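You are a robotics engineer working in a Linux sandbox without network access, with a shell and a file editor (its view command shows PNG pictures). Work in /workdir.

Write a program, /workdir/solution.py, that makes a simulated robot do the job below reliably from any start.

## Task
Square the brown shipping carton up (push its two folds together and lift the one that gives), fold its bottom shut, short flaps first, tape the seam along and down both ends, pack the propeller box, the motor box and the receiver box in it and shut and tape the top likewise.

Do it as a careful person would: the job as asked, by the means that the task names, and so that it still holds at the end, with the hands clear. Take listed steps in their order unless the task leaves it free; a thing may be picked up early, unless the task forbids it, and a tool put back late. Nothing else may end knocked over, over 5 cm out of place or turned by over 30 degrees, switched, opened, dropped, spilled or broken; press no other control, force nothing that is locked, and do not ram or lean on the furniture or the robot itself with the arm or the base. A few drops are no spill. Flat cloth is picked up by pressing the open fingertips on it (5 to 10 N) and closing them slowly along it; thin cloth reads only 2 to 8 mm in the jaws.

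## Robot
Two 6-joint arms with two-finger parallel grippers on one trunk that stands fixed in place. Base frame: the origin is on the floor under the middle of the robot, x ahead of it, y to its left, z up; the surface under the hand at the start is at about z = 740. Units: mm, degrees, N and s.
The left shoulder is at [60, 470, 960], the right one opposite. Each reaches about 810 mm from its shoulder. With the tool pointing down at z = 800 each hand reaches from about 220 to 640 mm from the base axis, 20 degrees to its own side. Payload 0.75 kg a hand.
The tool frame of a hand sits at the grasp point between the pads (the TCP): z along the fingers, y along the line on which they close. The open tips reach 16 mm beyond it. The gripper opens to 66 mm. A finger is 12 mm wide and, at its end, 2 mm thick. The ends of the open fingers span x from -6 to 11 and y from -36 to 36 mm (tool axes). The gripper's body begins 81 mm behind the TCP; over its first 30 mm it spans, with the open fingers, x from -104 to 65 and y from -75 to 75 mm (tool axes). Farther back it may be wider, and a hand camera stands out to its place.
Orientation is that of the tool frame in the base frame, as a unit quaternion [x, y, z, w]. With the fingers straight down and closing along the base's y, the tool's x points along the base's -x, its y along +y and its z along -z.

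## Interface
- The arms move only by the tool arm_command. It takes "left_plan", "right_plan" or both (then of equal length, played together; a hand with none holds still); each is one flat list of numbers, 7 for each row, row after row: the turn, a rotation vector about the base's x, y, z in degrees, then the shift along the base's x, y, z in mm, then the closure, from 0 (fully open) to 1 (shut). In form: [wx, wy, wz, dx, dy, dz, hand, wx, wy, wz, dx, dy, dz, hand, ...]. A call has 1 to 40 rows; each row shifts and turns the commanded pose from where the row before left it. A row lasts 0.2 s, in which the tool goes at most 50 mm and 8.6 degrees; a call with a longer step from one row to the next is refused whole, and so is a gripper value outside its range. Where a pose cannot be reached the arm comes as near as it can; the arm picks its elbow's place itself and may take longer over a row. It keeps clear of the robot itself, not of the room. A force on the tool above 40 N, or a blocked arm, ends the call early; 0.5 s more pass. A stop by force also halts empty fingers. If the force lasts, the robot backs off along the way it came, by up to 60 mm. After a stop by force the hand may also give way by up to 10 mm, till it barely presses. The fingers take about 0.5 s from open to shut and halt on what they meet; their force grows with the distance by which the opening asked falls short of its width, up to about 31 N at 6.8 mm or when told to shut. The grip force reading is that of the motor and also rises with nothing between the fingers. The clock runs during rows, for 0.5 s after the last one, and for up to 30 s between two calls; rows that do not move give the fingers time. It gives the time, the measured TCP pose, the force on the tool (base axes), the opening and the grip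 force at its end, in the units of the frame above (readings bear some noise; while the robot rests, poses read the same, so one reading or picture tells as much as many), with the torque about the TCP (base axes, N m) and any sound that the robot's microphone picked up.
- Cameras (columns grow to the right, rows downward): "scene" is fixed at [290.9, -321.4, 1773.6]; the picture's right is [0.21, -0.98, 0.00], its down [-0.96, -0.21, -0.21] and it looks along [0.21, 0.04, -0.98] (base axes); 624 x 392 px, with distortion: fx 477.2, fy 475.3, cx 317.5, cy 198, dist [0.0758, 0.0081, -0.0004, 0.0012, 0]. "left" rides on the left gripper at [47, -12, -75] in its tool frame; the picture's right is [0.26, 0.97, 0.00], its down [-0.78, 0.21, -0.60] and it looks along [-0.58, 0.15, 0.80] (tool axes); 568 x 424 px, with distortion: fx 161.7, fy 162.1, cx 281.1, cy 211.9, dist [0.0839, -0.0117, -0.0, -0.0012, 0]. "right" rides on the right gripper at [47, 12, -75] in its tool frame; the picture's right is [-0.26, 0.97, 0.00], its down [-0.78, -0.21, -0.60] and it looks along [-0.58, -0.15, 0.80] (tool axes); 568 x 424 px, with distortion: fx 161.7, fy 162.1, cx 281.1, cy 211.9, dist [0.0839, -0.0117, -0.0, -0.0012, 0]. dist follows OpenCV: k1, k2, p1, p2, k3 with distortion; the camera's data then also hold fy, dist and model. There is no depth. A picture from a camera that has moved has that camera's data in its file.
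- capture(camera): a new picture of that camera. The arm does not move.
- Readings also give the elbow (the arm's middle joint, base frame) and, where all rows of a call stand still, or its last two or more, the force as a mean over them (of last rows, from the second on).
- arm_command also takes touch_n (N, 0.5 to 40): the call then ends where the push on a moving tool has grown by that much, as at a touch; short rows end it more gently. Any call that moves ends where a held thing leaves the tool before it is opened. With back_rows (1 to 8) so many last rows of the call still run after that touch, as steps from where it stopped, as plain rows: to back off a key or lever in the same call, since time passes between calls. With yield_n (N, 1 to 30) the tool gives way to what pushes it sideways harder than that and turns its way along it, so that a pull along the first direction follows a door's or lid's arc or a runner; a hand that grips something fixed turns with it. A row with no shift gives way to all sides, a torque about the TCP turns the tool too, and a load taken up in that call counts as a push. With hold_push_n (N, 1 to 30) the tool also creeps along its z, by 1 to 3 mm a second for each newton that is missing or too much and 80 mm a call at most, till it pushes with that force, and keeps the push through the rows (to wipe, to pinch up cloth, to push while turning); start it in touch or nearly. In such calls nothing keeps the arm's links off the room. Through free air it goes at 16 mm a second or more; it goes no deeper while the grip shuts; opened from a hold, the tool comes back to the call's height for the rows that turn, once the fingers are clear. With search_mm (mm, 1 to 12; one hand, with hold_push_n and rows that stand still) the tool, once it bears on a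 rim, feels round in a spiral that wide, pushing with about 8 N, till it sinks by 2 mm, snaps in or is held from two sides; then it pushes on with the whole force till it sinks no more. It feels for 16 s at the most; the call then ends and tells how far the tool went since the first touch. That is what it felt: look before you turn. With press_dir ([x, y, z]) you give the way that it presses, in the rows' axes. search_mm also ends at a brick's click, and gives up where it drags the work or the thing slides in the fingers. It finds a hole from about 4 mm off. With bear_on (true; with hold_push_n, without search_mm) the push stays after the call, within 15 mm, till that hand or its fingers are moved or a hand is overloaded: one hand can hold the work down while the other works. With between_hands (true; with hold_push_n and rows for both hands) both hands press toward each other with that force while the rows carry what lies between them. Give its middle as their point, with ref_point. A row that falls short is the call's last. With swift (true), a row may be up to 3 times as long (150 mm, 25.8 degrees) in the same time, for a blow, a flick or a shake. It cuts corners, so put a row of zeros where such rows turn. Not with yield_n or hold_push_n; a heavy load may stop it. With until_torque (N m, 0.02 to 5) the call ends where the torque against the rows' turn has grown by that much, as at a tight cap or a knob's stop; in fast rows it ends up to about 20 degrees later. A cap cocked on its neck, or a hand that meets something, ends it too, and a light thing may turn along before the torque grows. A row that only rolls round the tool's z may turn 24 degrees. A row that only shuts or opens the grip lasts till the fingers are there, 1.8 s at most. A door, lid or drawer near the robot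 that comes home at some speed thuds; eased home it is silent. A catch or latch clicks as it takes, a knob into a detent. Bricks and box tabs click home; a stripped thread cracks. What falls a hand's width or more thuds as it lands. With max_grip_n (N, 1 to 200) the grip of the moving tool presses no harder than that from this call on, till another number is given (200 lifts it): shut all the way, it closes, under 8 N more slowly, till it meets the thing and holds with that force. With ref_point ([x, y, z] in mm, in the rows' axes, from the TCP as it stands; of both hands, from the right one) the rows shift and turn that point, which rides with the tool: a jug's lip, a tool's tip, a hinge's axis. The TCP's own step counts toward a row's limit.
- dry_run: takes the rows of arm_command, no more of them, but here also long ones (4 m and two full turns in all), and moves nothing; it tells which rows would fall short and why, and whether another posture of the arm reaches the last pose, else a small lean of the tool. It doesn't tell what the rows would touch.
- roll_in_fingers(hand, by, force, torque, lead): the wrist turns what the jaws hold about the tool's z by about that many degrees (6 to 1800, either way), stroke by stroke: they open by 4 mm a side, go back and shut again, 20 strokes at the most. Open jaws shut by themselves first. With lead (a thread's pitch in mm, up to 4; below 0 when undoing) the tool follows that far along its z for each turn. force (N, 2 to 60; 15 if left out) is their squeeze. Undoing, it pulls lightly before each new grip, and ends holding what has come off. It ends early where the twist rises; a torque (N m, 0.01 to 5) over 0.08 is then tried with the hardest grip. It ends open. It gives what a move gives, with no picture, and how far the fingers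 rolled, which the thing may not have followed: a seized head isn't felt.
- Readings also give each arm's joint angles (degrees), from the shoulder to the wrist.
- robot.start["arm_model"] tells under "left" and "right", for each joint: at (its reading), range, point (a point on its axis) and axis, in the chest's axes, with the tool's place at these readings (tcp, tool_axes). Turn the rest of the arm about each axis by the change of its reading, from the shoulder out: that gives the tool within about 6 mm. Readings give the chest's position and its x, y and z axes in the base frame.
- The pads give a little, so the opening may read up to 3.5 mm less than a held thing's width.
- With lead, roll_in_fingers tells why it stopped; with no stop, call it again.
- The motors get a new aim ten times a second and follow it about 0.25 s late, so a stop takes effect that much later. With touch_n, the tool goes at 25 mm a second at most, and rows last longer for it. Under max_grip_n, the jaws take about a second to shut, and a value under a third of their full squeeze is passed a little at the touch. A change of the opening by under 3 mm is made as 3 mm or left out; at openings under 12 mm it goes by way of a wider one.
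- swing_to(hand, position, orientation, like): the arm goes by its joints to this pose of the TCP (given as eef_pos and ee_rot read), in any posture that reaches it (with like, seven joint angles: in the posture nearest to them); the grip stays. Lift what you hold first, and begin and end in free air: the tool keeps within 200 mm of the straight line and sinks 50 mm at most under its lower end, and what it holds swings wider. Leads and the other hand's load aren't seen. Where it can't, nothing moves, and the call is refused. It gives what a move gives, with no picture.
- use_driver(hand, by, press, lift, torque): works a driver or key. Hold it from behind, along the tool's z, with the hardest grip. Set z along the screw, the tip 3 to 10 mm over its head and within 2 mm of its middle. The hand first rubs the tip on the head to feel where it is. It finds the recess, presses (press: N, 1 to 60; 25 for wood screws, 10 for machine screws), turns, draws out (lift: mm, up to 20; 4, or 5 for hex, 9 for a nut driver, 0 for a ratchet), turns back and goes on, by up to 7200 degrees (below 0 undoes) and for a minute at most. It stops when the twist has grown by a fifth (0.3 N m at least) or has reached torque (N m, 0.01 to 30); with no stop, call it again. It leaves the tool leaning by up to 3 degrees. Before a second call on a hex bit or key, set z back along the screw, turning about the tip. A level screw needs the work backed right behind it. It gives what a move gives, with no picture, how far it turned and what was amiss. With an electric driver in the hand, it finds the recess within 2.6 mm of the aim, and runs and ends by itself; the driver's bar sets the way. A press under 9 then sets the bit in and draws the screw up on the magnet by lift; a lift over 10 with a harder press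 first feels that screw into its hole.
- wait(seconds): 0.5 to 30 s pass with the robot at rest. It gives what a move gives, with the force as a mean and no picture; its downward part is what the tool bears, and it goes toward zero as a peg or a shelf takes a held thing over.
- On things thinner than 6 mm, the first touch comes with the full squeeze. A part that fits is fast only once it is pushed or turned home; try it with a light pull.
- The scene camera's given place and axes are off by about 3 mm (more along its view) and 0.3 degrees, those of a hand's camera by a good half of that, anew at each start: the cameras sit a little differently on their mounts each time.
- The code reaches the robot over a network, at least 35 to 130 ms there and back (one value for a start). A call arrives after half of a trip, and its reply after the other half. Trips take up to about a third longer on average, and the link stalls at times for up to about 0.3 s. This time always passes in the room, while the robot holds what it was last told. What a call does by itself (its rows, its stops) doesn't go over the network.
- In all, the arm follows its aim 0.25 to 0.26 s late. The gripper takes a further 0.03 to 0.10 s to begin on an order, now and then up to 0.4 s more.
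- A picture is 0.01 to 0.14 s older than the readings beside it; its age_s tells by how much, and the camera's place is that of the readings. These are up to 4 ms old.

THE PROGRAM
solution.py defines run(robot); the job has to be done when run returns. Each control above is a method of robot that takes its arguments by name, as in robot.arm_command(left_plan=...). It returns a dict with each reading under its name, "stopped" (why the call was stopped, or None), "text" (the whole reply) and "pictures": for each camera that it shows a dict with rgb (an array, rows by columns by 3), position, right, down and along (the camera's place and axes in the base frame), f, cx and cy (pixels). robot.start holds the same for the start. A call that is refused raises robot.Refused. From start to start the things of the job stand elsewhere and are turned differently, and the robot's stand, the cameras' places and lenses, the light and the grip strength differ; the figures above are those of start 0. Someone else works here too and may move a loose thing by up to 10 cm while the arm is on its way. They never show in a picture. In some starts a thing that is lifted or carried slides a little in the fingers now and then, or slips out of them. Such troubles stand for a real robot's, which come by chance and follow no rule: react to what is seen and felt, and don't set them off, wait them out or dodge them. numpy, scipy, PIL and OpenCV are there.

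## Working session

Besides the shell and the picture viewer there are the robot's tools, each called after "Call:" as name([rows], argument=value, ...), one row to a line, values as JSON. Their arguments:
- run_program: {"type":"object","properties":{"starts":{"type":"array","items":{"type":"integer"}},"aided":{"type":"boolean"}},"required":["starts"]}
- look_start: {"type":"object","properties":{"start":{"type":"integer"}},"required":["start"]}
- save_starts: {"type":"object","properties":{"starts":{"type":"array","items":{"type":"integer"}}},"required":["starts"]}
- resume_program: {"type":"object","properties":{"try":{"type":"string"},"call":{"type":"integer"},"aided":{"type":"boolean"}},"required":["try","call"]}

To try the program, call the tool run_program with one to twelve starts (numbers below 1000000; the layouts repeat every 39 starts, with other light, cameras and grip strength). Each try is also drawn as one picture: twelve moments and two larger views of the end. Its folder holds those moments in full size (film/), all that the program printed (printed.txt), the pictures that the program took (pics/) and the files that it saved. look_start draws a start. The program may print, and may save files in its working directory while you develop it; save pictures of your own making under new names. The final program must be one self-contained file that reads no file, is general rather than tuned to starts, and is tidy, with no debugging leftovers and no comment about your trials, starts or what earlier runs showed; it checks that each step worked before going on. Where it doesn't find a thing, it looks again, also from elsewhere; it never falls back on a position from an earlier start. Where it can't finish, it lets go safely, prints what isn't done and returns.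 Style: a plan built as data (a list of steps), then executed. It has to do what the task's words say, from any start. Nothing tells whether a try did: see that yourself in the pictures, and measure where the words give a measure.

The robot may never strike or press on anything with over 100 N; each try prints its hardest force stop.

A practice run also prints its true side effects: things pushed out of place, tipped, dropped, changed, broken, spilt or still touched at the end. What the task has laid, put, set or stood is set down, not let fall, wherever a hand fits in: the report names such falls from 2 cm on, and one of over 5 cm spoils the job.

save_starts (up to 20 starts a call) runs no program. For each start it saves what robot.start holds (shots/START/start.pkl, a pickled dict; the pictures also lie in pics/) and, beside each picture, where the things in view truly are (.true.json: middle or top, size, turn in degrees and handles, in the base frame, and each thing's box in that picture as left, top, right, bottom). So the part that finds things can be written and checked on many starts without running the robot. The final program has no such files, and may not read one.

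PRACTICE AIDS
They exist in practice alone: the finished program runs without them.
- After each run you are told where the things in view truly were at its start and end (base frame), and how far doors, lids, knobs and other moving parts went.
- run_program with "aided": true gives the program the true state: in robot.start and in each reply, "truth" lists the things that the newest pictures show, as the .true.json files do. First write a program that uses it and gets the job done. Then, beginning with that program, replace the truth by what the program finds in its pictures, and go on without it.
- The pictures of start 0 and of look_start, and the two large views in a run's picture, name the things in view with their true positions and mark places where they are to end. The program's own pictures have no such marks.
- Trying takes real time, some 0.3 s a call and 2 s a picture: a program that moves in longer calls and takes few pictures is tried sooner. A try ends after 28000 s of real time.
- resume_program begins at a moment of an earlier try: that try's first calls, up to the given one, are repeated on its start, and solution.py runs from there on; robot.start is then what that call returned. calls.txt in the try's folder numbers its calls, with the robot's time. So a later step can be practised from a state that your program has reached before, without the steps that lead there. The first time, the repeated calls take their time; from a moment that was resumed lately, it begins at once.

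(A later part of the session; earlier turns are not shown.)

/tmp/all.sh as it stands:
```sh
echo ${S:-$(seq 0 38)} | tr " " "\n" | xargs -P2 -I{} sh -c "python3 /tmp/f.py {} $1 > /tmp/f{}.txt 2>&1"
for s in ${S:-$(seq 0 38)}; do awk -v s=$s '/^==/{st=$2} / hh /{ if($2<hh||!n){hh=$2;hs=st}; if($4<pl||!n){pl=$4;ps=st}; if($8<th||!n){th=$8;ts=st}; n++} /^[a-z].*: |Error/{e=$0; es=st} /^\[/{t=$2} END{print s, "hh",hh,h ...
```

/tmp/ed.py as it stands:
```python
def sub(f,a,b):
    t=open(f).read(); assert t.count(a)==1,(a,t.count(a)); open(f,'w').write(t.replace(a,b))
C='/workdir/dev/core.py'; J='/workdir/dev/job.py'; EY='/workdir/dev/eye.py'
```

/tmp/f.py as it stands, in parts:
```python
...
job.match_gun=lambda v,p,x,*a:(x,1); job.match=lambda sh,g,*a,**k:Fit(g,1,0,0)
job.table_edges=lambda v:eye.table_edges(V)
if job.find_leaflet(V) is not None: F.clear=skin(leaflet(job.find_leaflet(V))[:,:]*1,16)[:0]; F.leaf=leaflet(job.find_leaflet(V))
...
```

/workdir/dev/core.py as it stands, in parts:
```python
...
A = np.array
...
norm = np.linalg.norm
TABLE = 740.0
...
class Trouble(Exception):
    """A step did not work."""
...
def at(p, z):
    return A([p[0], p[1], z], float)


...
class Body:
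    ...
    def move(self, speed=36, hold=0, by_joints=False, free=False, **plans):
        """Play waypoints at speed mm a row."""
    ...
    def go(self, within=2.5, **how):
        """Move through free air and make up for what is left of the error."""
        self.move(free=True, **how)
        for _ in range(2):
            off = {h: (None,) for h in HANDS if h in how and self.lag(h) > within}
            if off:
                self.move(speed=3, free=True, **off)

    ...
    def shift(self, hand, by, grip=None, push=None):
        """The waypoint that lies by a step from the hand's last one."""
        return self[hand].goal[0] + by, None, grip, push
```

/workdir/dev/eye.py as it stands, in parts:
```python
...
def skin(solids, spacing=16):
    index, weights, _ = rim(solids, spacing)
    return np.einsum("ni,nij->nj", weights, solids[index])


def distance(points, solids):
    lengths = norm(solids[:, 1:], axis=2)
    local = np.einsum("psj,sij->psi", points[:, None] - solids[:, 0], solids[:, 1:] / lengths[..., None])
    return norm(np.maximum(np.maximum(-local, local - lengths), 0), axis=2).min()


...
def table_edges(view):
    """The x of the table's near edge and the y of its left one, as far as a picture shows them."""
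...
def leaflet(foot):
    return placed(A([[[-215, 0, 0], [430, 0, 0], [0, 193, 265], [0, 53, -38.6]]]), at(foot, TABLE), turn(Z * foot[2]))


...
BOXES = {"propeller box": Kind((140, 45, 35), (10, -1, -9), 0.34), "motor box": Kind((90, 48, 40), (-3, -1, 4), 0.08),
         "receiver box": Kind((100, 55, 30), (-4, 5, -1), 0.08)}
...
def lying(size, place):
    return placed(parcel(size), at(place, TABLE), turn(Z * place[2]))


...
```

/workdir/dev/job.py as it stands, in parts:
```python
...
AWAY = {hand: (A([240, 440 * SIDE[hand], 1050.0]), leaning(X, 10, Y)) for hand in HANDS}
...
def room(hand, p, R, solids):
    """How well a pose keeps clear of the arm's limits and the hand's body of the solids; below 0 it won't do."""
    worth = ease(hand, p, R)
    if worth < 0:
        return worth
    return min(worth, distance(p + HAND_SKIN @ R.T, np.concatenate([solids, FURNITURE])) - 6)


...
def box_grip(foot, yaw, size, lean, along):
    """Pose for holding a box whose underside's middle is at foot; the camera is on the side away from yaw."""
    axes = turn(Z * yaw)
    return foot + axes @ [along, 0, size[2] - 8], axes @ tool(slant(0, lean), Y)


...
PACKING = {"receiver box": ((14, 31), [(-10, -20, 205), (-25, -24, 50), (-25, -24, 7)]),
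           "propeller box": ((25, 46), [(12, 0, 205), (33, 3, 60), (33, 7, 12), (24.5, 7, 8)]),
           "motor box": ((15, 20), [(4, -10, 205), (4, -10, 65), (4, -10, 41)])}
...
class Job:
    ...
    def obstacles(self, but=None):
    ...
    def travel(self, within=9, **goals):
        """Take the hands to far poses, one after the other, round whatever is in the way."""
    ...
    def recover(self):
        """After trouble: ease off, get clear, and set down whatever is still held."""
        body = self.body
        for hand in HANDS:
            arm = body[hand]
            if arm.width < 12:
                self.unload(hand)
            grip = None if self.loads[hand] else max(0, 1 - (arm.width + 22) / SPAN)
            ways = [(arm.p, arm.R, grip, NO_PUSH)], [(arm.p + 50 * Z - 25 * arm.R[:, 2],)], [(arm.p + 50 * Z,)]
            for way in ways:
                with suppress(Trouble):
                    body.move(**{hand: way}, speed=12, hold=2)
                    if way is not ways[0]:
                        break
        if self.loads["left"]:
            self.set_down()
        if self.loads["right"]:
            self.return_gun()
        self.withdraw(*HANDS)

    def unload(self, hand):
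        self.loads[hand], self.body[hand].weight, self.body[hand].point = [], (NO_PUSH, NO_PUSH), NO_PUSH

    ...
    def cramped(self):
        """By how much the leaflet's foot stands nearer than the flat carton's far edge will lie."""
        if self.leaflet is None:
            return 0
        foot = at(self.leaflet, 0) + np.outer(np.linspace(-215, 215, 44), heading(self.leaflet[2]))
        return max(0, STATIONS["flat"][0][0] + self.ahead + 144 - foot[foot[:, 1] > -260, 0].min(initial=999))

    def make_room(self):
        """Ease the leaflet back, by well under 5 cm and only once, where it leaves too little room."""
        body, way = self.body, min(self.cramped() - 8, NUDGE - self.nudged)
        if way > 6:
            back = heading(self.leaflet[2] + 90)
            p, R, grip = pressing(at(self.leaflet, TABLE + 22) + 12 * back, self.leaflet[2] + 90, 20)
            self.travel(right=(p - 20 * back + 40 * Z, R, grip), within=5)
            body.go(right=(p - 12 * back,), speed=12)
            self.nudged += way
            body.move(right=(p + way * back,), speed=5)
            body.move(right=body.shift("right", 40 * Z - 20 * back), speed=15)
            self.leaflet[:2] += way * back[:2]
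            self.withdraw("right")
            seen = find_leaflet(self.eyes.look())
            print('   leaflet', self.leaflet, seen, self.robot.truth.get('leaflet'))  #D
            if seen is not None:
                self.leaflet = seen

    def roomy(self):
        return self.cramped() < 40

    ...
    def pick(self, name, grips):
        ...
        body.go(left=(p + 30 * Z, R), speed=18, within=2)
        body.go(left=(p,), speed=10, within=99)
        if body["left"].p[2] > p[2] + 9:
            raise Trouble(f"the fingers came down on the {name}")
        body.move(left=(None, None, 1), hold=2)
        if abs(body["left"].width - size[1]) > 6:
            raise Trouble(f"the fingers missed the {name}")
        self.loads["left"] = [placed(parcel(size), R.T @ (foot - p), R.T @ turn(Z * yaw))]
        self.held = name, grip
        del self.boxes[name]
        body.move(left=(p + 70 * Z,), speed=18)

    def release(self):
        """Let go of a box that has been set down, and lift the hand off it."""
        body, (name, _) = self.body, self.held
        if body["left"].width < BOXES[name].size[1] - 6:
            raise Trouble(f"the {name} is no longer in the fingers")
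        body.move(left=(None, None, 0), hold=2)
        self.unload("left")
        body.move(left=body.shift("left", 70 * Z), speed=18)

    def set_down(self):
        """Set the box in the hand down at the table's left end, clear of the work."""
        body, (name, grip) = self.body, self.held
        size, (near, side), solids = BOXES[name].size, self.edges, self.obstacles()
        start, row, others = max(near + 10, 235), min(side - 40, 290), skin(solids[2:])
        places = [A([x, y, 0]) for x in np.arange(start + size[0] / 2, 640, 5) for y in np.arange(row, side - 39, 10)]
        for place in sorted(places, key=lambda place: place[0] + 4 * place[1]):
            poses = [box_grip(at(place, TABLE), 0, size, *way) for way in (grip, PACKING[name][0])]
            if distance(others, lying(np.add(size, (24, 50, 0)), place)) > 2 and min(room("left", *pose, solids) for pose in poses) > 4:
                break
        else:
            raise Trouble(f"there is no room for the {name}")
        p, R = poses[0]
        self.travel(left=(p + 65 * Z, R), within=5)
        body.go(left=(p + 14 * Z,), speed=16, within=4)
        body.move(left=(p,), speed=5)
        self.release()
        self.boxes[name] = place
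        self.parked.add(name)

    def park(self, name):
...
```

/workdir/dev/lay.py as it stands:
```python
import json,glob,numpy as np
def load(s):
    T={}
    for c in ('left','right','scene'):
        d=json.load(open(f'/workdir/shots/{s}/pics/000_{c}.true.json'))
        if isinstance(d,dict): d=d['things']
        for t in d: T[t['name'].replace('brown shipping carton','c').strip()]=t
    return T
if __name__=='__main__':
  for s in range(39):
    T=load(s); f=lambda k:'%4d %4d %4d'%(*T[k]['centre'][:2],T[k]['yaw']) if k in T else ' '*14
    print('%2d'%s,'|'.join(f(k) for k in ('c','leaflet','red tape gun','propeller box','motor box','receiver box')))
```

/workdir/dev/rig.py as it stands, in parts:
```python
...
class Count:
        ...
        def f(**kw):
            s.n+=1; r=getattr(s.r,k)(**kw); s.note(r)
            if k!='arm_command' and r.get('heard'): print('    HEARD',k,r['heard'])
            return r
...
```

```bash
cd /workdir; dev/S 089; sed -n '/^#### 1/,$p' runs/089_start61/log.txt | cut -c1-200 | head -40; tail -22 runs/089_start55/log.txt | cut -c1-200; tail -16 runs/089_start29/log.txt | cut -c1-200
```

```text
== 089_start20: ALL DONE [480 829s  [1.0, 1.0, 1.0 [1.0, 1.0, 1.0  0.02 1.0; 0.98 1.0; 0.99 1.0;
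== 089_start21: ALL DONE [481 896s  [1.0, 1.0, 1.0 [1.0, 1.0, 1.0  0.0 1.0; 0.0 1.0; 0.9 1.0;
== 089_start22: ALL DONE [471 840s  [1.0, 1.0, 1.0 [1.0, 1.0, 1.0  0.84 1.0; 0.93 1.0; 0.99 1.0;
== 089_start24: ALL DONE [464 835s  [1.0, 1.0, 1.0 [1.0, 1.0, 1.0  0.47 1.0; 0.95 1.0; 0.95 1.0;
== 089_start25: ALL DONE [460 808s  [0.88, 1.0, 1.0 [0.89, 1.0, 1.0  0.0 1.0; 0.32 0.77; 0.74 1.0;
== 089_start26: ALL DONE [508 880s  [1.0, 1.0, 1.0 [1.0, 1.0, 1.0  0.0 1.0; 0.04 0.94; 0.83 1.0;
     set the boxes aside: stopped in row 4 (left hand): the held thing left the tool; the commanded pose is now the measured one
== 089_start28: ALL DONE [457 819s  [1.0, 1.0, 1.0 [1.0, 1.0, 1.0  0.78 1.0; 1.04 1.0; 1.0 1.0;
== 089_start29: FAILED set the boxes aside
CRASH Traceback (most recent call last): [71 120s  
     set the boxes aside: there is no room for the receiver box
     set the boxes aside: there is no room for the receiver box
     set the boxes aside: there is no room for the receiver box
     set the boxes aside: there is no room for the receiver box
     core.Trouble: there is no room for the receiver box
== 089_start55: FAILED set the boxes aside
CRASH Traceback (most recent call last): [82 129s  
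     set the boxes aside: there is no room for the receiver box
     set the boxes aside: there is no room for the receiver box
     set the boxes aside: there is no room for the receiver box
     set the boxes aside: there is no room for the receiver box
     core.Trouble: there is no room for the receiver box
== 089_start61: FAILED make room [37 64s  
     make room: it did not work
     make room: it did not work
     make room: it did not work
     make room: it did not work
#### 1 find the things
== survey
[19 36s]  L p[290 190 1002] e[0 0 2] r[0 0 0] F[2 -2 -4] w66 R p[290 -568 1001] e[0 2 1] r[0 0 0] F[2 0 -5] w66
[22 39s]  L p[237 439 1052] e[-3 -1 2] r[0 -1 0] F[4 0 5] w66 R p[239 -441 1051] e[-1 -1 1] r[1 0 0] F[4 0 4] w66
   edges [196. 190. 196.] [400. 400. 400.] leaflet [ 506. -168.  -87.]
   blank [ 334.8  -71.2 -101.4] [336.0, -79.0, 742.0] -102.0
   gun [ 480.1 -520.3  -13.2] 0.99 [[475.0, -531.0, 769.0], -15.0]
      cand [420.1 175.8  66.2] 1.0 0.84 1.0
   box propeller box [420.1 175.8  66.2] [[423.0, 168.0, 757.0], 67.0]
      cand [222.3 166.8  54.9] 0.78 0.93 0.98
   box motor box [222.3 166.8  54.9] [[226.0, 160.0, 760.0], -127.0]
      cand [554.5 179.7 117.7] 0.89 0.95 0.98
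   box receiver box [554.5 179.7 117.7] [[558.0, 172.0, 755.0], -63.0]
#### 2 make room
== make_room
[25 44s]  R p[487 -166 817] e[-5 2 -3] r[-1 1 0] F[-7 -7 3] w66
[26 45s]  R p[495 -168 819] e[3 1 -1] r[0 0 0] F[1 0 -3] w66
[27 46s]  R p[501 -167 780] e[1 1 -1] r[0 0 0] F[-7 -6 3] w66
[28 49s]  R p[552 -163 781] e[-3 2 1] r[0 0 0] F[-12 -8 5] w66
[29 50s]  R p[533 -168 813] e[-1 -2 -7] r[0 1 0] F[10 8 -5] w66
[30 54s]  R p[239 -440 1051] e[-1 0 1] r[0 -1 0] F[3 1 4] w66
   leaflet [ 547.9 -165.8  -87. ] [ 546. -140.  -87.] {'name': 'leaflet', 'centre': [647.0, -148.0, 873.0], 'size': [420.0, 193.0, 265.0], 'yaw': -86.0, 'tilt': 0, 'foot_top_z': [740.0, 1005.0]}
== roomy
make room: it did not work
== make_room
== roomy
make room: it did not work
== make_room
== roomy
make room: it did not work
== make_room
== roomy
make room: it did not work
FAILED make room
[32 56s]  L p[235 441 1052] e[-1 1 2] r[0 0 0] F[4 1 5] w66
[33 58s]  L p[231 440 1124] e[0 0 -1] r[0 0 0] F[-2 1 -5] w66
[34 59s]  R p[237 -441 1051] e[-1 0 0] r[0 0 0] F[4 2 4] w66
[35 62s]  R p[233 -441 1122] e[0 -1 -2] r[0 0 0] F[-3 1 -6] w66
[36 63s]  L p[240 440 1053] e[0 0 3] r[0 0 0] F[4 -2 5] w66
[37 64s]  R p[237 -441 1051] e[-3 -1 1] r[0 0 0] F[3 2 4] w66
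set the boxes aside: there is no room for the receiver box
[75 118s]  L p[541 126 947] e[0 1 -1] r[0 0 0] F[-15 7 -2] w53
[76 120s]  L p[544 141 1009] e[2 0 -8] r[0 1 0] F[4 -2 -6] w53
[77 121s]  R p[234 -436 1197] e[2 0 -1] r[0 0 0] F[-2 0 -6] w66
    SHORT right 7 12.0 0.0 ['row 7 (row 7: joint 5 at its end (1 is at the shoulder); short by 12.0 mm and 0.0 degrees)']
[79 124s]  R p[231 -436 1260] e[4 1 -13] r[0 0 0] F[-2 -1 -8] w66
set the boxes aside: there is no room for the receiver box
FAILED set the boxes aside
[80 125s]  L p[546 143 1010] e[1 2 0] r[0 0 0] F[-11 5 -2] w53
[81 127s]  L p[546 157 1079] e[0 1 -1] r[0 0 0] F[-18 5 -8] w53
[82 129s]  R p[232 -436 1250] e[1 0 -11] r[0 0 0] F[3 1 8] w66
CRASH Traceback (most recent call last):
  File "/workdir/dev/rig.py", line 106, in play
    print('FAILED',st.title); job.recover(); return job
                              ~~~~~~~~~~~^^
  File "/workdir/dev/job.py", line 313, in recover
    self.set_down()
    ~~~~~~~~~~~~~^^
  File "/workdir/dev/job.py", line 522, in set_down
    raise Trouble(f"there is no room for the {name}")
core.Trouble: there is no room for the receiver box

set the boxes aside: there is no room for the receiver box
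FAILED set the boxes aside
[69 116s]  L p[579 99 1008] e[0 0 -1] r[0 0 0] F[-12 10 -4] w53
[70 118s]  L p[567 104 1071] e[2 0 -8] r[0 1 0] F[2 0 -6] w53
[71 120s]  R p[221 -442 1266] e[-3 -1 -2] r[0 -1 0] F[3 2 8] w66
CRASH Traceback (most recent call last):
  File "/workdir/dev/rig.py", line 106, in play
    print('FAILED',st.title); job.recover(); return job
                              ~~~~~~~~~~~^^
  File "/workdir/dev/job.py", line 313, in recover
    self.set_down()
    ~~~~~~~~~~~~~^^
  File "/workdir/dev/job.py", line 522, in set_down
    raise Trouble(f"there is no room for the {name}")
core.Trouble: there is no room for the receiver box
```

```bash
cd /workdir; python3 - <<'E'
import sys; sys.path.insert(0,'/tmp')
from ed import *
sub(J,'''    def set_down(self):
        """Set the box in the hand down at the table's left end, clear of the work."""
        body, (name, grip) = self.body, self.held
        size, (near, side), solids = BOXES[name].size, self.edges, self.obstacles()
        start, row, others = max(near + 10, 235), min(side - 40, 290), skin(solids[2:])
        places = [A([x, y, 0]) for x in np.arange(start + size[0] / 2, 640, 5) for y in np.arange(row, side - 39, 10)]
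        for place in sorted(places, key=lambda place: place[0] + 4 * place[1]):
            poses = [box_grip(at(place, TABLE), 0, size, *way) for way in (grip, PACKING[name][0])]
            if distance(others, lying(np.add(size, (24, 50, 0)), place)) > 2 and min(room("left", *pose, solids) for pose in poses) > 4:
                break
        else:
            raise Trouble(f"there is no room for the {name}")
        p, R = poses[0]
        self.travel(left=(p + 65 * Z, R), within=5)
        body.go(left=(p + 14 * Z,), speed=16, within=4)
        body.move(left=(p,), speed=5)
        self.release()
        self.boxes[name] = place
        self.parked.add(name)
''','''    def parking_place(self, size, grips):
        """The nearest free place at the table's left end, clear of the work, at which a box can be held with these grips."""
        (near, side), solids = self.edges, self.obstacles()
        start, row, others = max(near - 10, 235), min(side - 40, 290), skin(solids[2:])
        places = [A([x, y, 0]) for x in np.arange(start + size[0] / 2, 660, 4) for y in np.arange(row, side - 39, 10)]
        for place in sorted(places, key=lambda place: place[0] + 4 * place[1]):
            if distance(others, lying(np.add(size, (22, 50, 0)), place)) > 2 and all(
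                    room("left", *box_grip(at(place, TABLE), 0, size, *grip), solids) > 4 for grip in grips):
                return place
        return None

    def set_down(self):
        """Park the box in the hand so that it can be taken up for packing; failing that, put it back where it was."""
        body, (name, grip, origin) = self.body, self.held
        place = self.parking_place(BOXES[name].size, (grip, PACKING[name][0]))
        p, R = box_grip(at(origin if place is None else place, TABLE), origin[2] if place is None else 0, BOXES[name].size, *grip)
        self.travel(left=(p + 65 * Z, R), within=5)
        body.go(left=(p + 14 * Z,), speed=16, within=4)
        body.move(left=(p,), speed=5)
        self.release()
        self.boxes[name] = origin if place is None else place
        if place is not None:
            self.parked.add(name)
''')
sub(J,"self.held = name, grip\n","self.held = name, grip, A([*seen[:2], yaw])\n")
sub(J,"body, (name, _) = self.body, self.held\n","body, name = self.body, self.held[0]\n")
sub(J,'''            if arm.width < 12:
                self.unload(hand)
''','''            if arm.width < 12:
                self.unload(hand)
            if norm(arm.p - AWAY[hand][0]) < 40:
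                continue
''')
sub(J,'''            self.nudged += way
            body.move(right=(p + way * back,), speed=5)
            body.move(right=body.shift("right", 40 * Z - 20 * back), speed=15)
            self.leaflet[:2] += way * back[:2]
''','''            self.nudged, self.leaflet = self.nudged + way, self.leaflet + way * back
            body.move(right=(p + way * back,), speed=5)
            body.move(right=body.shift("right", 40 * Z - 20 * back), speed=15)
''')
sub(J,"return self.cramped() < 40","return self.cramped() < 55")
sub('/tmp/f.py',"job.table_edges=lambda v:eye.table_edges(V)","job.table_edges=lambda v:A(eye.table_edges(V))+[float(os.environ.get('NEAR',0)),0]")
sub('/workdir/dev/rig.py',"print('FAILED',st.title); job.recover(); return job","print('FAILED',st.title)\n                with suppress(Trouble): job.recover()\n                return job")
E
cat > /tmp/sum.sh <<'E'
for s in $(seq 0 38); do echo -n "$s:$(grep -c '^== ' /tmp/f$s.txt)/$(grep -E '^\[' /tmp/f$s.txt | tail -1 | cut -d' ' -f2 | tr -d ']')$(grep -E '^[a-z].*: |Error|FAILED' /tmp/f$s.txt | head -1) "; done; echo
E
for n in 12 24; do NEAR=$n NOISE=2 sh /tmp/all.sh 3 >/dev/null; sh /tmp/sum.sh; done; grep -h "edges" runs/08[2-9]*/log.txt | cut -c1-60 | sort | uniq | tail -12
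```

```text
0:6/145s 1:6/87s 2:6/89s 3:6/84s 4:6/90s 5:6/96s 6:6/92s 7:6/99s 8:6/87s 9:6/83s 10:6/89s 11:6/81s 12:6/91s 13:6/103s 14:6/96s 15:6/82s 16:6/103s 17:6/74s 18:6/107s 19:6/129s 20:6/98s 21:6/91s 22:6/110s 23:6/109s 24:6/94s 25:6/75s 26:6/75s 27:6/107s 28:6/91s 29:6/93s 30:6/105s 31:6/84s 32:6/78s 33:6/83s 34:6/82s 35:6/89s 36:6/122s 37:6/109s 38:6/123s 
0:6/145s 1:6/87s 2:6/89s 3:6/84s 4:6/90s 5:6/96s 6:6/92s 7:6/99s 8:6/87s 9:6/83s 10:6/89s 11:6/81s 12:6/91s 13:6/103s 14:6/96s 15:6/82s 16:6/103s 17:6/74s 18:6/107s 19:6/129s 20:6/98s 21:6/91s 22:6/110s 23:6/109s 24:6/94s 25:6/75s 26:6/75s 27:6/107s 28:6/91s 29:6/92s 30:6/105s 31:6/84s 32:6/78s 33:6/83s 34:6/82s 35:6/89s 36:6/121s 37:6/109s 38:6/123s 
   edges [256. 248. 256.] [308. 308. 400.] leaflet [ 698. -3
   edges [256. 252. 252.] [400. 400. 400.] leaflet [ 666. -1
   edges [256. 252. 252.] [400. 400. 400.] leaflet [ 706. -1
   edges [256. 252. 256.] [308. 308. 400.] leaflet [ 698. -3
   edges [256. 256. 252.] [400. 400. 400.] leaflet [ 686. -1
   edges [296. 300. 292.] [300. 300. 400.] leaflet [ 690. -3
   edges [300. 300. 304.] [400. 400. 400.] leaflet [ 738. -2
   edges [304. 248. 304.] [400. 400. 400.] leaflet [ 722. -2
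   edges [304. 300. 304.] [400. 400. 400.] leaflet [ 738. -2
   edges [304. 304. 300.] [400. 400. 400.] leaflet [ 750. -2
   edges [308. 308. 304.] [400. 400. 400.] leaflet [ 730. -2
   edges [308. 308. 308.] [400. 400. 400.] leaflet [ 730. -2
```

Call:
run_program(starts=[61,55,29,30,32,33,35,37,42,48,51,53], aided=true)

```text
start 61: the program ran to its end; ended at 881 s after 499 calls; force stops 1, the hardest at 40 N; side effects: none; picture: runs/090_start61/film.png
truly, at the start (base frame, mm): propeller box middle [423.0, 168.0, 757.0], turned 67.0 degrees; brown shipping carton inside top [292.0, -70.0, 828.0], turned -102.0 degrees; motor box middle [226.0, 160.0, 760.0], turned -127.0 degrees; receiver box middle [558.0, 172.0, 755.0], turned -63.0 degrees; red tape gun middle [475.0, -531.0, 769.0], turned -15.0 degrees; brown shipping carton right top flap middle [383.0, -298.0, 745.0], turned to -0.0 degrees (shut 90.0, open 0.0); brown shipping carton back top flap middle [394.0, -264.0, 752.0], turned to 0.0 degrees (shut 90.0, open 0.0); brown shipping carton left bottom flap middle [255.0, -27.0, 749.0], turned to 0.0 degrees (shut 90.0, open 0.0); brown shipping carton right wall middle [295.0, -280.0, 745.0], turned to 2.0 degrees (shut 90.0, open 0.0); brown shipping carton left wall middle [343.0, -45.0, 749.0], turned to 2.0 degrees (shut 90.0, open 0.0); brown shipping carton back wall middle [302.0, -245.0, 752.0], turned to 178.0 degrees (shut 90.0, open 0.0); brown shipping carton front bottom flap middle [244.0, -60.0, 742.0], turned to 0.0 degrees (shut 90.0, open 0.0); brown shipping carton left top flap middle [431.0, -63.0, 749.0], turned to 0.0 degrees (shut 90.0, open 0.0); brown shipping carton back bottom flap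 middle [210.0, -227.0, 752.0], turned to 0.0 degrees (shut 90.0, open 0.0); brown shipping carton front top flap middle [428.0, -98.0, 742.0], turned to 0.0 degrees (shut 90.0, open 0.0); leaflet middle [606.0, -152.0, 873.0], turned -87.0 degrees
truly, at the end (base frame, mm): brown shipping carton middle [394.0, -24.0, 792.0], turned -16.0 degrees; brown shipping carton back wall middle [352.0, -193.0, 792.0], turned to 92.3 degrees (shut 90.0, open 0.0); brown shipping carton back top flap middle [364.0, -151.0, 843.0], turned to 90.1 degrees (shut 90.0, open 0.0); red tape gun middle [473.0, -524.0, 769.0], turned -13.0 degrees; brown shipping carton left top flap middle [297.0, -85.0, 837.0], turned to 93.1 degrees (shut 90.0, open 0.0); brown shipping carton right top flap middle [448.0, -132.0, 837.0], turned to 93.3 degrees (shut 90.0, open 0.0)
truly, parts that move: brown shipping carton right top flap turns from 90 (shut) to 0 (open) degrees: -0 at the start, -0 to 158.9 on the way, 93.3 at the end; brown shipping carton back top flap turns from 90 (shut) to 0 (open) degrees: 0 at the start, -65 to 90.4 on the way, 90.1 at the end; brown shipping carton left bottom flap turns from 90 (shut) to 0 (open) degrees: 0 at the start, -0.4 to 156.9 on the way, 89.8 at the end; brown shipping carton right wall turns from 90 (shut) to 0 (open) degrees: 2 at the start, 2 to 135 on the way, 87.7 at the end; brown shipping carton left wall turns from 90 (shut) to 0 (open) degrees: 2 at the start, 2 to 135 on the way, 87.7 at the end; brown shipping carton back wall turns from 90 (shut) to 0 (open) degrees: 178 at the start, 45 to 178 on the way, 92.3 at the end; brown shipping carton front bottom flap turns from 90 (shut) to 0 (open) degrees: 0 at the start, -7.9 to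 90.3 on the way, 90 at the end; brown shipping carton left top flap turns from 90 (shut) to 0 (open) degrees: 0 at the start, -1 to 159 on the way, 93.1 at the end

start 55: the program ran to its end; ended at 190 s after 131 calls; force stops 0; side effects: none; picture: runs/090_start55/film.png
truly, at the start (base frame, mm): propeller box middle [420.0, 71.0, 757.0], turned 91.0 degrees; brown shipping carton inside top [401.0, -143.0, 828.0], turned -95.0 degrees; motor box middle [560.0, 254.0, 760.0], turned 120.0 degrees; receiver box middle [617.0, 50.0, 755.0], turned 80.0 degrees; brown shipping carton left bottom flap middle [359.0, -104.0, 749.0], turned to 0.0 degrees (shut 90.0, open 0.0); brown shipping carton front bottom flap middle [352.0, -139.0, 742.0], turned to 0.0 degrees (shut 90.0, open 0.0); brown shipping carton left wall middle [448.0, -112.0, 749.0], turned to 2.0 degrees (shut 90.0, open 0.0); brown shipping carton back bottom flap middle [338.0, -308.0, 752.0], turned to 0.0 degrees (shut 90.0, open 0.0); brown shipping carton back wall middle [431.0, -316.0, 752.0], turned to 178.0 degrees (shut 90.0, open 0.0); brown shipping carton left top flap middle [538.0, -120.0, 749.0], turned to 0.0 degrees (shut 90.0, open 0.0); brown shipping carton front top flap middle [539.0, -155.0, 742.0], turned to 0.0 degrees (shut 90.0, open 0.0); brown shipping carton back top flap middle [525.0, -324.0, 752.0], turned to 0.0 degrees (shut 90.0, open 0.0)
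truly, at the end (base frame, mm): brown shipping carton middle [445.0, -147.0, 742.0], turned -95.0 degrees; propeller box middle [365.0, 287.0, 757.0], turned 180.0 degrees; brown shipping carton inside top [401.0, -143.0, 828.0], turned -95.0 degrees; motor box middle [493.0, 286.0, 760.0], turned 180.0 degrees; receiver box middle [546.0, 64.0, 755.0], turned 86.0 degrees; brown shipping carton back bottom flap middle [338.0, -308.0, 752.0], turned to 0.0 degrees (shut 90.0, open 0.0); brown shipping carton back wall middle [431.0, -316.0, 752.0], turned to 178.0 degrees (shut 90.0, open 0.0); brown shipping carton back top flap middle [525.0, -324.0, 752.0], turned to 0.0 degrees (shut 90.0, open 0.0); red tape gun middle [520.0, -571.0, 769.0], turned 15.0 degrees; brown shipping carton front bottom flap middle [352.0, -139.0, 742.0], turned to 0.0 degrees (shut 90.0, open 0.0)
truly, parts that move: brown shipping carton left bottom flap turns from 90 (shut) to 0 (open) degrees: 0 at the start, 0 to 0 on the way, 0 at the end; brown shipping carton front bottom flap turns from 90 (shut) to 0 (open) degrees: 0 at the start, 0 to 0 on the way, 0 at the end; brown shipping carton left wall turns from 90 (shut) to 0 (open) degrees: 2 at the start, 2 to 2 on the way, 2 at the end; brown shipping carton back bottom flap turns from 90 (shut) to 0 (open) degrees: 0 at the start, 0 to 0 on the way, 0 at the end; brown shipping carton back wall turns from 90 (shut) to 0 (open) degrees: 178 at the start, 178 to 178 on the way, 178 at the end; brown shipping carton left top flap turns from 90 (shut) to 0 (open) degrees: 0 at the start, 0 to 0 on the way, 0 at the end; brown shipping carton front top flap turns from 90 (shut) to 0 (open) degrees: 0 at the start, 0 to 0 on the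 way, 0 at the end; brown shipping carton back top flap turns from 90 (shut) to 0 (open) degrees: 0 at the start, 0 to 0 on the way, 0 at the end

start 29: the program ran to its end; ended at 182 s after 119 calls; force stops 0; side effects: none; picture: runs/090_start29/film.png
truly, at the start (base frame, mm): brown shipping carton middle [435.0, -155.0, 742.0], turned -90.0 degrees; propeller box middle [376.0, 180.0, 757.0], turned 4.0 degrees; brown shipping carton inside top [390.0, -155.0, 828.0], turned -90.0 degrees; motor box middle [456.0, 53.0, 760.0], turned 74.0 degrees; receiver box middle [642.0, 71.0, 755.0], turned -21.0 degrees; brown shipping carton back bottom flap middle [341.0, -325.0, 752.0], turned to 0.0 degrees (shut 90.0, open 0.0); brown shipping carton back wall middle [435.0, -325.0, 752.0], turned to 178.0 degrees (shut 90.0, open 0.0); brown shipping carton right bottom flap middle [345.0, -360.0, 745.0], turned to -0.0 degrees (shut 90.0, open 0.0); brown shipping carton right wall middle [435.0, -360.0, 745.0], turned to 2.0 degrees (shut 90.0, open 0.0); brown shipping carton front bottom flap middle [341.0, -155.0, 742.0], turned to 0.0 degrees (shut 90.0, open 0.0); brown shipping carton left bottom flap middle [345.0, -120.0, 749.0], turned to 0.0 degrees (shut 90.0, open 0.0); brown shipping carton back top flap middle [529.0, -325.0, 752.0], turned to 0.0 degrees (shut 90.0, open 0.0); brown shipping carton left wall middle [435.0, -120.0, 749.0], turned to 2.0 degrees (shut 90.0, open 0.0); brown shipping carton right top flap middle [525.0, -360.0, 745.0], turned to -0.0 degrees (shut 90.0, open 0.0); brown shipping carton front top flap middle [529.0, -155.0, 742.0], turned to 0.0 degrees (shut 90.0, open 0.0); brown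 shipping carton left top flap middle [525.0, -120.0, 749.0], turned to 0.0 degrees (shut 90.0, open 0.0)
truly, at the end (base frame, mm): propeller box middle [362.0, 288.0, 757.0], turned -180.0 degrees; brown shipping carton inside top [390.0, -155.0, 828.0], turned -90.0 degrees; motor box middle [496.0, 288.0, 760.0], turned 180.0 degrees; receiver box middle [657.0, 128.0, 755.0], turned -21.0 degrees; brown shipping carton right bottom flap middle [345.0, -360.0, 745.0], turned to -0.0 degrees (shut 90.0, open 0.0); brown shipping carton back bottom flap middle [341.0, -325.0, 752.0], turned to 0.0 degrees (shut 90.0, open 0.0); brown shipping carton right wall middle [435.0, -360.0, 745.0], turned to 2.0 degrees (shut 90.0, open 0.0); brown shipping carton back wall middle [435.0, -325.0, 752.0], turned to 178.0 degrees (shut 90.0, open 0.0); red tape gun middle [454.0, -596.0, 769.0], turned 10.0 degrees; brown shipping carton right top flap middle [525.0, -360.0, 745.0], turned to -0.0 degrees (shut 90.0, open 0.0); brown shipping carton front bottom flap middle [341.0, -155.0, 742.0], turned to 0.0 degrees (shut 90.0, open 0.0); brown shipping carton back top flap middle [529.0, -325.0, 752.0], turned to 0.0 degrees (shut 90.0, open 0.0)
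truly, parts that move: brown shipping carton back bottom flap turns from 90 (shut) to 0 (open) degrees: 0 at the start, 0 to 0 on the way, 0 at the end; brown shipping carton back wall turns from 90 (shut) to 0 (open) degrees: 178 at the start, 178 to 178 on the way, 178 at the end; brown shipping carton right bottom flap turns from 90 (shut) to 0 (open) degrees: -0 at the start, -0 to -0 on the way, -0 at the end; brown shipping carton right wall turns from 90 (shut) to 0 (open) degrees: 2 at the start, 2 to 2 on the way, 2 at the end; brown shipping carton front bottom flap turns from 90 (shut) to 0 (open) degrees: 0 at the start, 0 to 0 on the way, 0 at the end; brown shipping carton left bottom flap turns from 90 (shut) to 0 (open) degrees: 0 at the start, 0 to 0 on the way, 0 at the end; brown shipping carton back top flap turns from 90 (shut) to 0 (open) degrees: 0 at the start, 0 to 0 on the way, 0 at the end; brown shipping carton left wall turns from 90 (shut) to 0 (open) degrees: 2 at the start, 2 to 2 on the way, 2 at the end

start 30: the program ran to its end; ended at 908 s after 522 calls; force stops 0; side effects: none; picture: runs/090_start30/film.png
truly, at the start (base frame, mm): brown shipping carton middle [434.0, -237.0, 742.0], turned -124.0 degrees; propeller box middle [404.0, 62.0, 757.0], turned -57.0 degrees; brown shipping carton inside top [397.0, -212.0, 828.0], turned -124.0 degrees; motor box middle [296.0, 14.0, 760.0], turned -94.0 degrees; receiver box middle [587.0, 74.0, 755.0], turned 39.0 degrees; brown shipping carton back bottom flap middle [262.0, -326.0, 752.0], turned to 0.0 degrees (shut 90.0, open 0.0); brown shipping carton back wall middle [340.0, -378.0, 752.0], turned to 178.0 degrees (shut 90.0, open 0.0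); brown shipping carton front bottom flap middle [356.0, -185.0, 742.0], turned to 0.0 degrees (shut 90.0, open 0.0); brown shipping carton left bottom flap middle [378.0, -158.0, 749.0], turned to 0.0 degrees (shut 90.0, open 0.0); brown shipping carton left wall middle [453.0, -208.0, 749.0], turned to 2.0 degrees (shut 90.0, open 0.0); brown shipping carton back top flap middle [418.0, -430.0, 752.0], turned to 0.0 degrees (shut 90.0, open 0.0); brown shipping carton front top flap middle [512.0, -289.0, 742.0], turned to 0.0 degrees (shut 90.0, open 0.0); brown shipping carton left top flap middle [528.0, -258.0, 749.0], turned to 0.0 degrees (shut 90.0, open 0.0)
truly, at the end (base frame, mm): brown shipping carton middle [394.0, -18.0, 792.0], turned -19.0 degrees; brown shipping carton back wall middle [344.0, -184.0, 792.0], turned to 92.3 degrees (shut 90.0, open 0.0); brown shipping carton back top flap middle [358.0, -143.0, 843.0], turned to 90.2 degrees (shut 90.0, open 0.0); brown shipping carton left top flap middle [294.0, -74.0, 834.0], turned to 97.3 degrees (shut 90.0, open 0.0); brown shipping carton right top flap middle [443.0, -128.0, 837.0], turned to 93.5 degrees (shut 90.0, open 0.0); red tape gun middle [462.0, -672.0, 769.0], turned 15.0 degrees
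truly, parts that move: brown shipping carton back bottom flap turns from 90 (shut) to 0 (open) degrees: 0 at the start, -61.5 to 90.4 on the way, 90 at the end; brown shipping carton back wall turns from 90 (shut) to 0 (open) degrees: 178 at the start, 45 to 178 on the way, 92.3 at the end; brown shipping carton front bottom flap turns from 90 (shut) to 0 (open) degrees: 0 at the start, -6.8 to 90.4 on the way, 90 at the end; brown shipping carton left bottom flap turns from 90 (shut) to 0 (open) degrees: 0 at the start, -1.8 to 158.5 on the way, 89.8 at the end; brown shipping carton left wall turns from 90 (shut) to 0 (open) degrees: 2 at the start, 2 to 135 on the way, 87.7 at the end; brown shipping carton back top flap turns from 90 (shut) to 0 (open) degrees: 0 at the start, -64.2 to 90.4 on the way, 90.2 at the end; brown shipping carton front top flap turns from 90 (shut) to 0 (open) degrees: 0 at the start, -65 to 90.4 on the way, 90.4 at the end; brown shipping carton left top flap turns from 90 (shut) to 0 (open) degrees: 0 at the start, -1.3 to 165.8 on the way, 97.3 at the end

start 32: the program ran to its end; ended at 111 s after 90 calls; force stops 0; side effects: none; picture: runs/090_start32/film.png
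truly, at the start (base frame, mm): propeller box middle [370.0, -14.0, 757.0], turned 135.0 degrees; brown shipping carton inside top [485.0, -209.0, 828.0], turned -93.0 degrees; motor box middle [412.0, 165.0, 760.0], turned -30.0 degrees; receiver box middle [542.0, 161.0, 755.0], turned -66.0 degrees; brown shipping carton front bottom flap middle [436.0, -206.0, 742.0], turned to 0.0 degrees (shut 90.0, open 0.0); brown shipping carton left bottom flap middle [442.0, -172.0, 749.0], turned to 0.0 degrees (shut 90.0, open 0.0); brown shipping carton back bottom flap middle [427.0, -376.0, 752.0], turned to 0.0 degrees (shut 90.0, open 0.0); brown shipping carton right bottom flap middle [429.0, -411.0, 745.0], turned to -0.0 degrees (shut 90.0, open 0.0); brown shipping carton left wall middle [531.0, -177.0, 749.0], turned to 2.0 degrees (shut 90.0, open 0.0); brown shipping carton back wall middle [520.0, -381.0, 752.0], turned to 178.0 degrees (shut 90.0, open 0.0); brown shipping carton right wall middle [518.0, -417.0, 745.0], turned to 2.0 degrees (shut 90.0, open 0.0); brown shipping carton left top flap middle [621.0, -181.0, 749.0], turned to 0.0 degrees (shut 90.0, open 0.0); brown shipping carton front top flap middle [623.0, -217.0, 742.0], turned to 0.0 degrees (shut 90.0, open 0.0)
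truly, at the end (base frame, mm): propeller box middle [370.0, -14.0, 757.0], turned 135.0 degrees; brown shipping carton inside top [485.0, -209.0, 828.0], turned -93.0 degrees; motor box middle [412.0, 165.0, 760.0], turned -30.0 degrees; receiver box middle [542.0, 161.0, 755.0], turned -66.0 degrees; brown shipping carton back bottom flap middle [427.0, -376.0, 752.0], turned to 0.0 degrees (shut 90.0, open 0.0); brown shipping carton right bottom flap middle [429.0, -411.0, 745.0], turned to -0.0 degrees (shut 90.0, open 0.0); brown shipping carton back wall middle [520.0, -381.0, 752.0], turned to 178.0 degrees (shut 90.0, open 0.0); brown shipping carton right wall middle [518.0, -417.0, 745.0], turned to 2.0 degrees (shut 90.0, open 0.0); brown shipping carton front bottom flap middle [436.0, -206.0, 742.0], turned to 0.0 degrees (shut 90.0, open 0.0); red tape gun middle [509.0, -604.0, 769.0], turned 6.0 degrees; brown shipping carton left bottom flap middle [442.0, -172.0, 749.0], turned to 0.0 degrees (shut 90.0, open 0.0)
truly, parts that move: brown shipping carton front bottom flap turns from 90 (shut) to 0 (open) degrees: 0 at the start, 0 to 0 on the way, 0 at the end; brown shipping carton left bottom flap turns from 90 (shut) to 0 (open) degrees: 0 at the start, 0 to 0 on the way, 0 at the end; brown shipping carton back bottom flap turns from 90 (shut) to 0 (open) degrees: 0 at the start, 0 to 0 on the way, 0 at the end; brown shipping carton right bottom flap turns from 90 (shut) to 0 (open) degrees: -0 at the start, -0 to -0 on the way, -0 at the end; brown shipping carton left wall turns from 90 (shut) to 0 (open) degrees: 2 at the start, 2 to 2 on the way, 2 at the end; brown shipping carton back wall turns from 90 (shut) to 0 (open) degrees: 178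 at the start, 178 to 178 on the way, 178 at the end; brown shipping carton right wall turns from 90 (shut) to 0 (open) degrees: 2 at the start, 2 to 2 on the way, 2 at the end; brown shipping carton left top flap turns from 90 (shut) to 0 (open) degrees: 0 at the start, 0 to 0 on the way, 0 at the end

start 33: the program ran to its end; ended at 824 s after 483 calls; force stops 0; side effects: none; picture: runs/090_start33/film.png
truly, at the start (base frame, mm): brown shipping carton middle [388.0, -110.0, 742.0], turned -74.0 degrees; propeller box middle [333.0, 144.0, 757.0], turned -135.0 degrees; brown shipping carton inside top [345.0, -123.0, 828.0], turned -74.0 degrees; motor box middle [518.0, 236.0, 760.0], turned 153.0 degrees; receiver box middle [558.0, 74.0, 755.0], turned 175.0 degrees; brown shipping carton left bottom flap middle [292.0, -102.0, 749.0], turned to 0.0 degrees (shut 90.0, open 0.0); brown shipping carton front bottom flap middle [298.0, -137.0, 742.0], turned to 0.0 degrees (shut 90.0, open 0.0); brown shipping carton left wall middle [378.0, -77.0, 749.0], turned to 2.0 degrees (shut 90.0, open 0.0); brown shipping carton left top flap middle [464.0, -51.0, 749.0], turned to 0.0 degrees (shut 90.0, open 0.0); brown shipping carton front top flap middle [478.0, -84.0, 742.0], turned to 0.0 degrees (shut 90.0, open 0.0); brown shipping carton back bottom flap middle [345.0, -300.0, 752.0], turned to 0.0 degrees (shut 90.0, open 0.0); brown shipping carton back wall middle [435.0, -273.0, 752.0], turned to 178.0 degrees (shut 90.0, open 0.0); brown shipping carton back top flap middle [525.0, -247.0, 752.0], turned to 0.0 degrees (shut 90.0, open 0.0)
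truly, at the end (base frame, mm): brown shipping carton middle [391.0, -26.0, 792.0], turned -19.0 degrees; brown shipping carton back wall middle [340.0, -192.0, 792.0], turned to 92.2 degrees (shut 90.0, open 0.0); brown shipping carton back top flap middle [354.0, -151.0, 843.0], turned to 90.2 degrees (shut 90.0, open 0.0); red tape gun middle [481.0, -494.0, 769.0], turned 25.0 degrees; brown shipping carton left top flap middle [292.0, -82.0, 837.0], turned to 93.0 degrees (shut 90.0, open 0.0); brown shipping carton right top flap middle [440.0, -136.0, 837.0], turned to 93.1 degrees (shut 90.0, open 0.0)
truly, parts that move: brown shipping carton left bottom flap turns from 90 (shut) to 0 (open) degrees: 0 at the start, -0.1 to 158.8 on the way, 89.8 at the end; brown shipping carton front bottom flap turns from 90 (shut) to 0 (open) degrees: 0 at the start, -7.8 to 90.4 on the way, 90 at the end; brown shipping carton left wall turns from 90 (shut) to 0 (open) degrees: 2 at the start, 2 to 135 on the way, 87.8 at the end; brown shipping carton left top flap turns from 90 (shut) to 0 (open) degrees: 0 at the start, -1.3 to 158.7 on the way, 93 at the end; brown shipping carton front top flap turns from 90 (shut) to 0 (open) degrees: 0 at the start, -62.6 to 90.4 on the way, 90.3 at the end; brown shipping carton back bottom flap turns from 90 (shut) to 0 (open) degrees: 0 at the start, -62.7 to 90.4 on the way, 90 at the end; brown shipping carton back wall turns from 90 (shut) to 0 (open) degrees: 178 at the start, 45 to 178 on the way, 92.2 at the end; brown shipping carton back top flap turns from 90 (shut) to 0 (open) degrees: 0 at the start, -63.4 to 90.5 on the way, 90.2 at the end

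start 35: the program ran to its end; ended at 857 s after 471 calls; force stops 0; side effects: none; picture: runs/090_start35/film.png
truly, at the start (base frame, mm): brown shipping carton middle [327.0, -186.0, 742.0], turned -90.0 degrees; propeller box middle [414.0, 185.0, 757.0], turned 87.0 degrees; brown shipping carton inside top [282.0, -186.0, 828.0], turned -90.0 degrees; motor box middle [315.0, 72.0, 760.0], turned 92.0 degrees; receiver box middle [497.0, 21.0, 755.0], turned 102.0 degrees; brown shipping carton left wall middle [327.0, -151.0, 749.0], turned to 2.0 degrees (shut 90.0, open 0.0); brown shipping carton left top flap middle [417.0, -151.0, 749.0], turned to 0.0 degrees (shut 90.0, open 0.0); brown shipping carton front top flap middle [421.0, -186.0, 742.0], turned to 0.0 degrees (shut 90.0, open 0.0); brown shipping carton left bottom flap middle [237.0, -150.0, 749.0], turned to 0.0 degrees (shut 90.0, open 0.0); brown shipping carton back wall middle [326.0, -356.0, 752.0], turned to 178.0 degrees (shut 90.0, open 0.0); brown shipping carton front bottom flap middle [233.0, -186.0, 742.0], turned to 0.0 degrees (shut 90.0, open 0.0); brown shipping carton back top flap middle [420.0, -356.0, 752.0], turned to 0.0 degrees (shut 90.0, open 0.0); brown shipping carton back bottom flap middle [232.0, -355.0, 752.0], turned to 0.0 degrees (shut 90.0, open 0.0); leaflet middle [710.0, -172.0, 873.0], turned -89.0 degrees
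truly, at the end (base frame, mm): brown shipping carton middle [394.0, -24.0, 792.0], turned -20.0 degrees; brown shipping carton back wall middle [340.0, -189.0, 792.0], turned to 92.1 degrees (shut 90.0, open 0.0); red tape gun middle [438.0, -558.0, 769.0], turned 6.0 degrees; brown shipping carton back top flap middle [354.0, -148.0, 843.0], turned to 90.1 degrees (shut 90.0, open 0.0); brown shipping carton right top flap middle [440.0, -135.0, 837.0], turned to 93.1 degrees (shut 90.0, open 0.0); brown shipping carton left top flap middle [293.0, -78.0, 836.0], turned to 94.1 degrees (shut 90.0, open 0.0)
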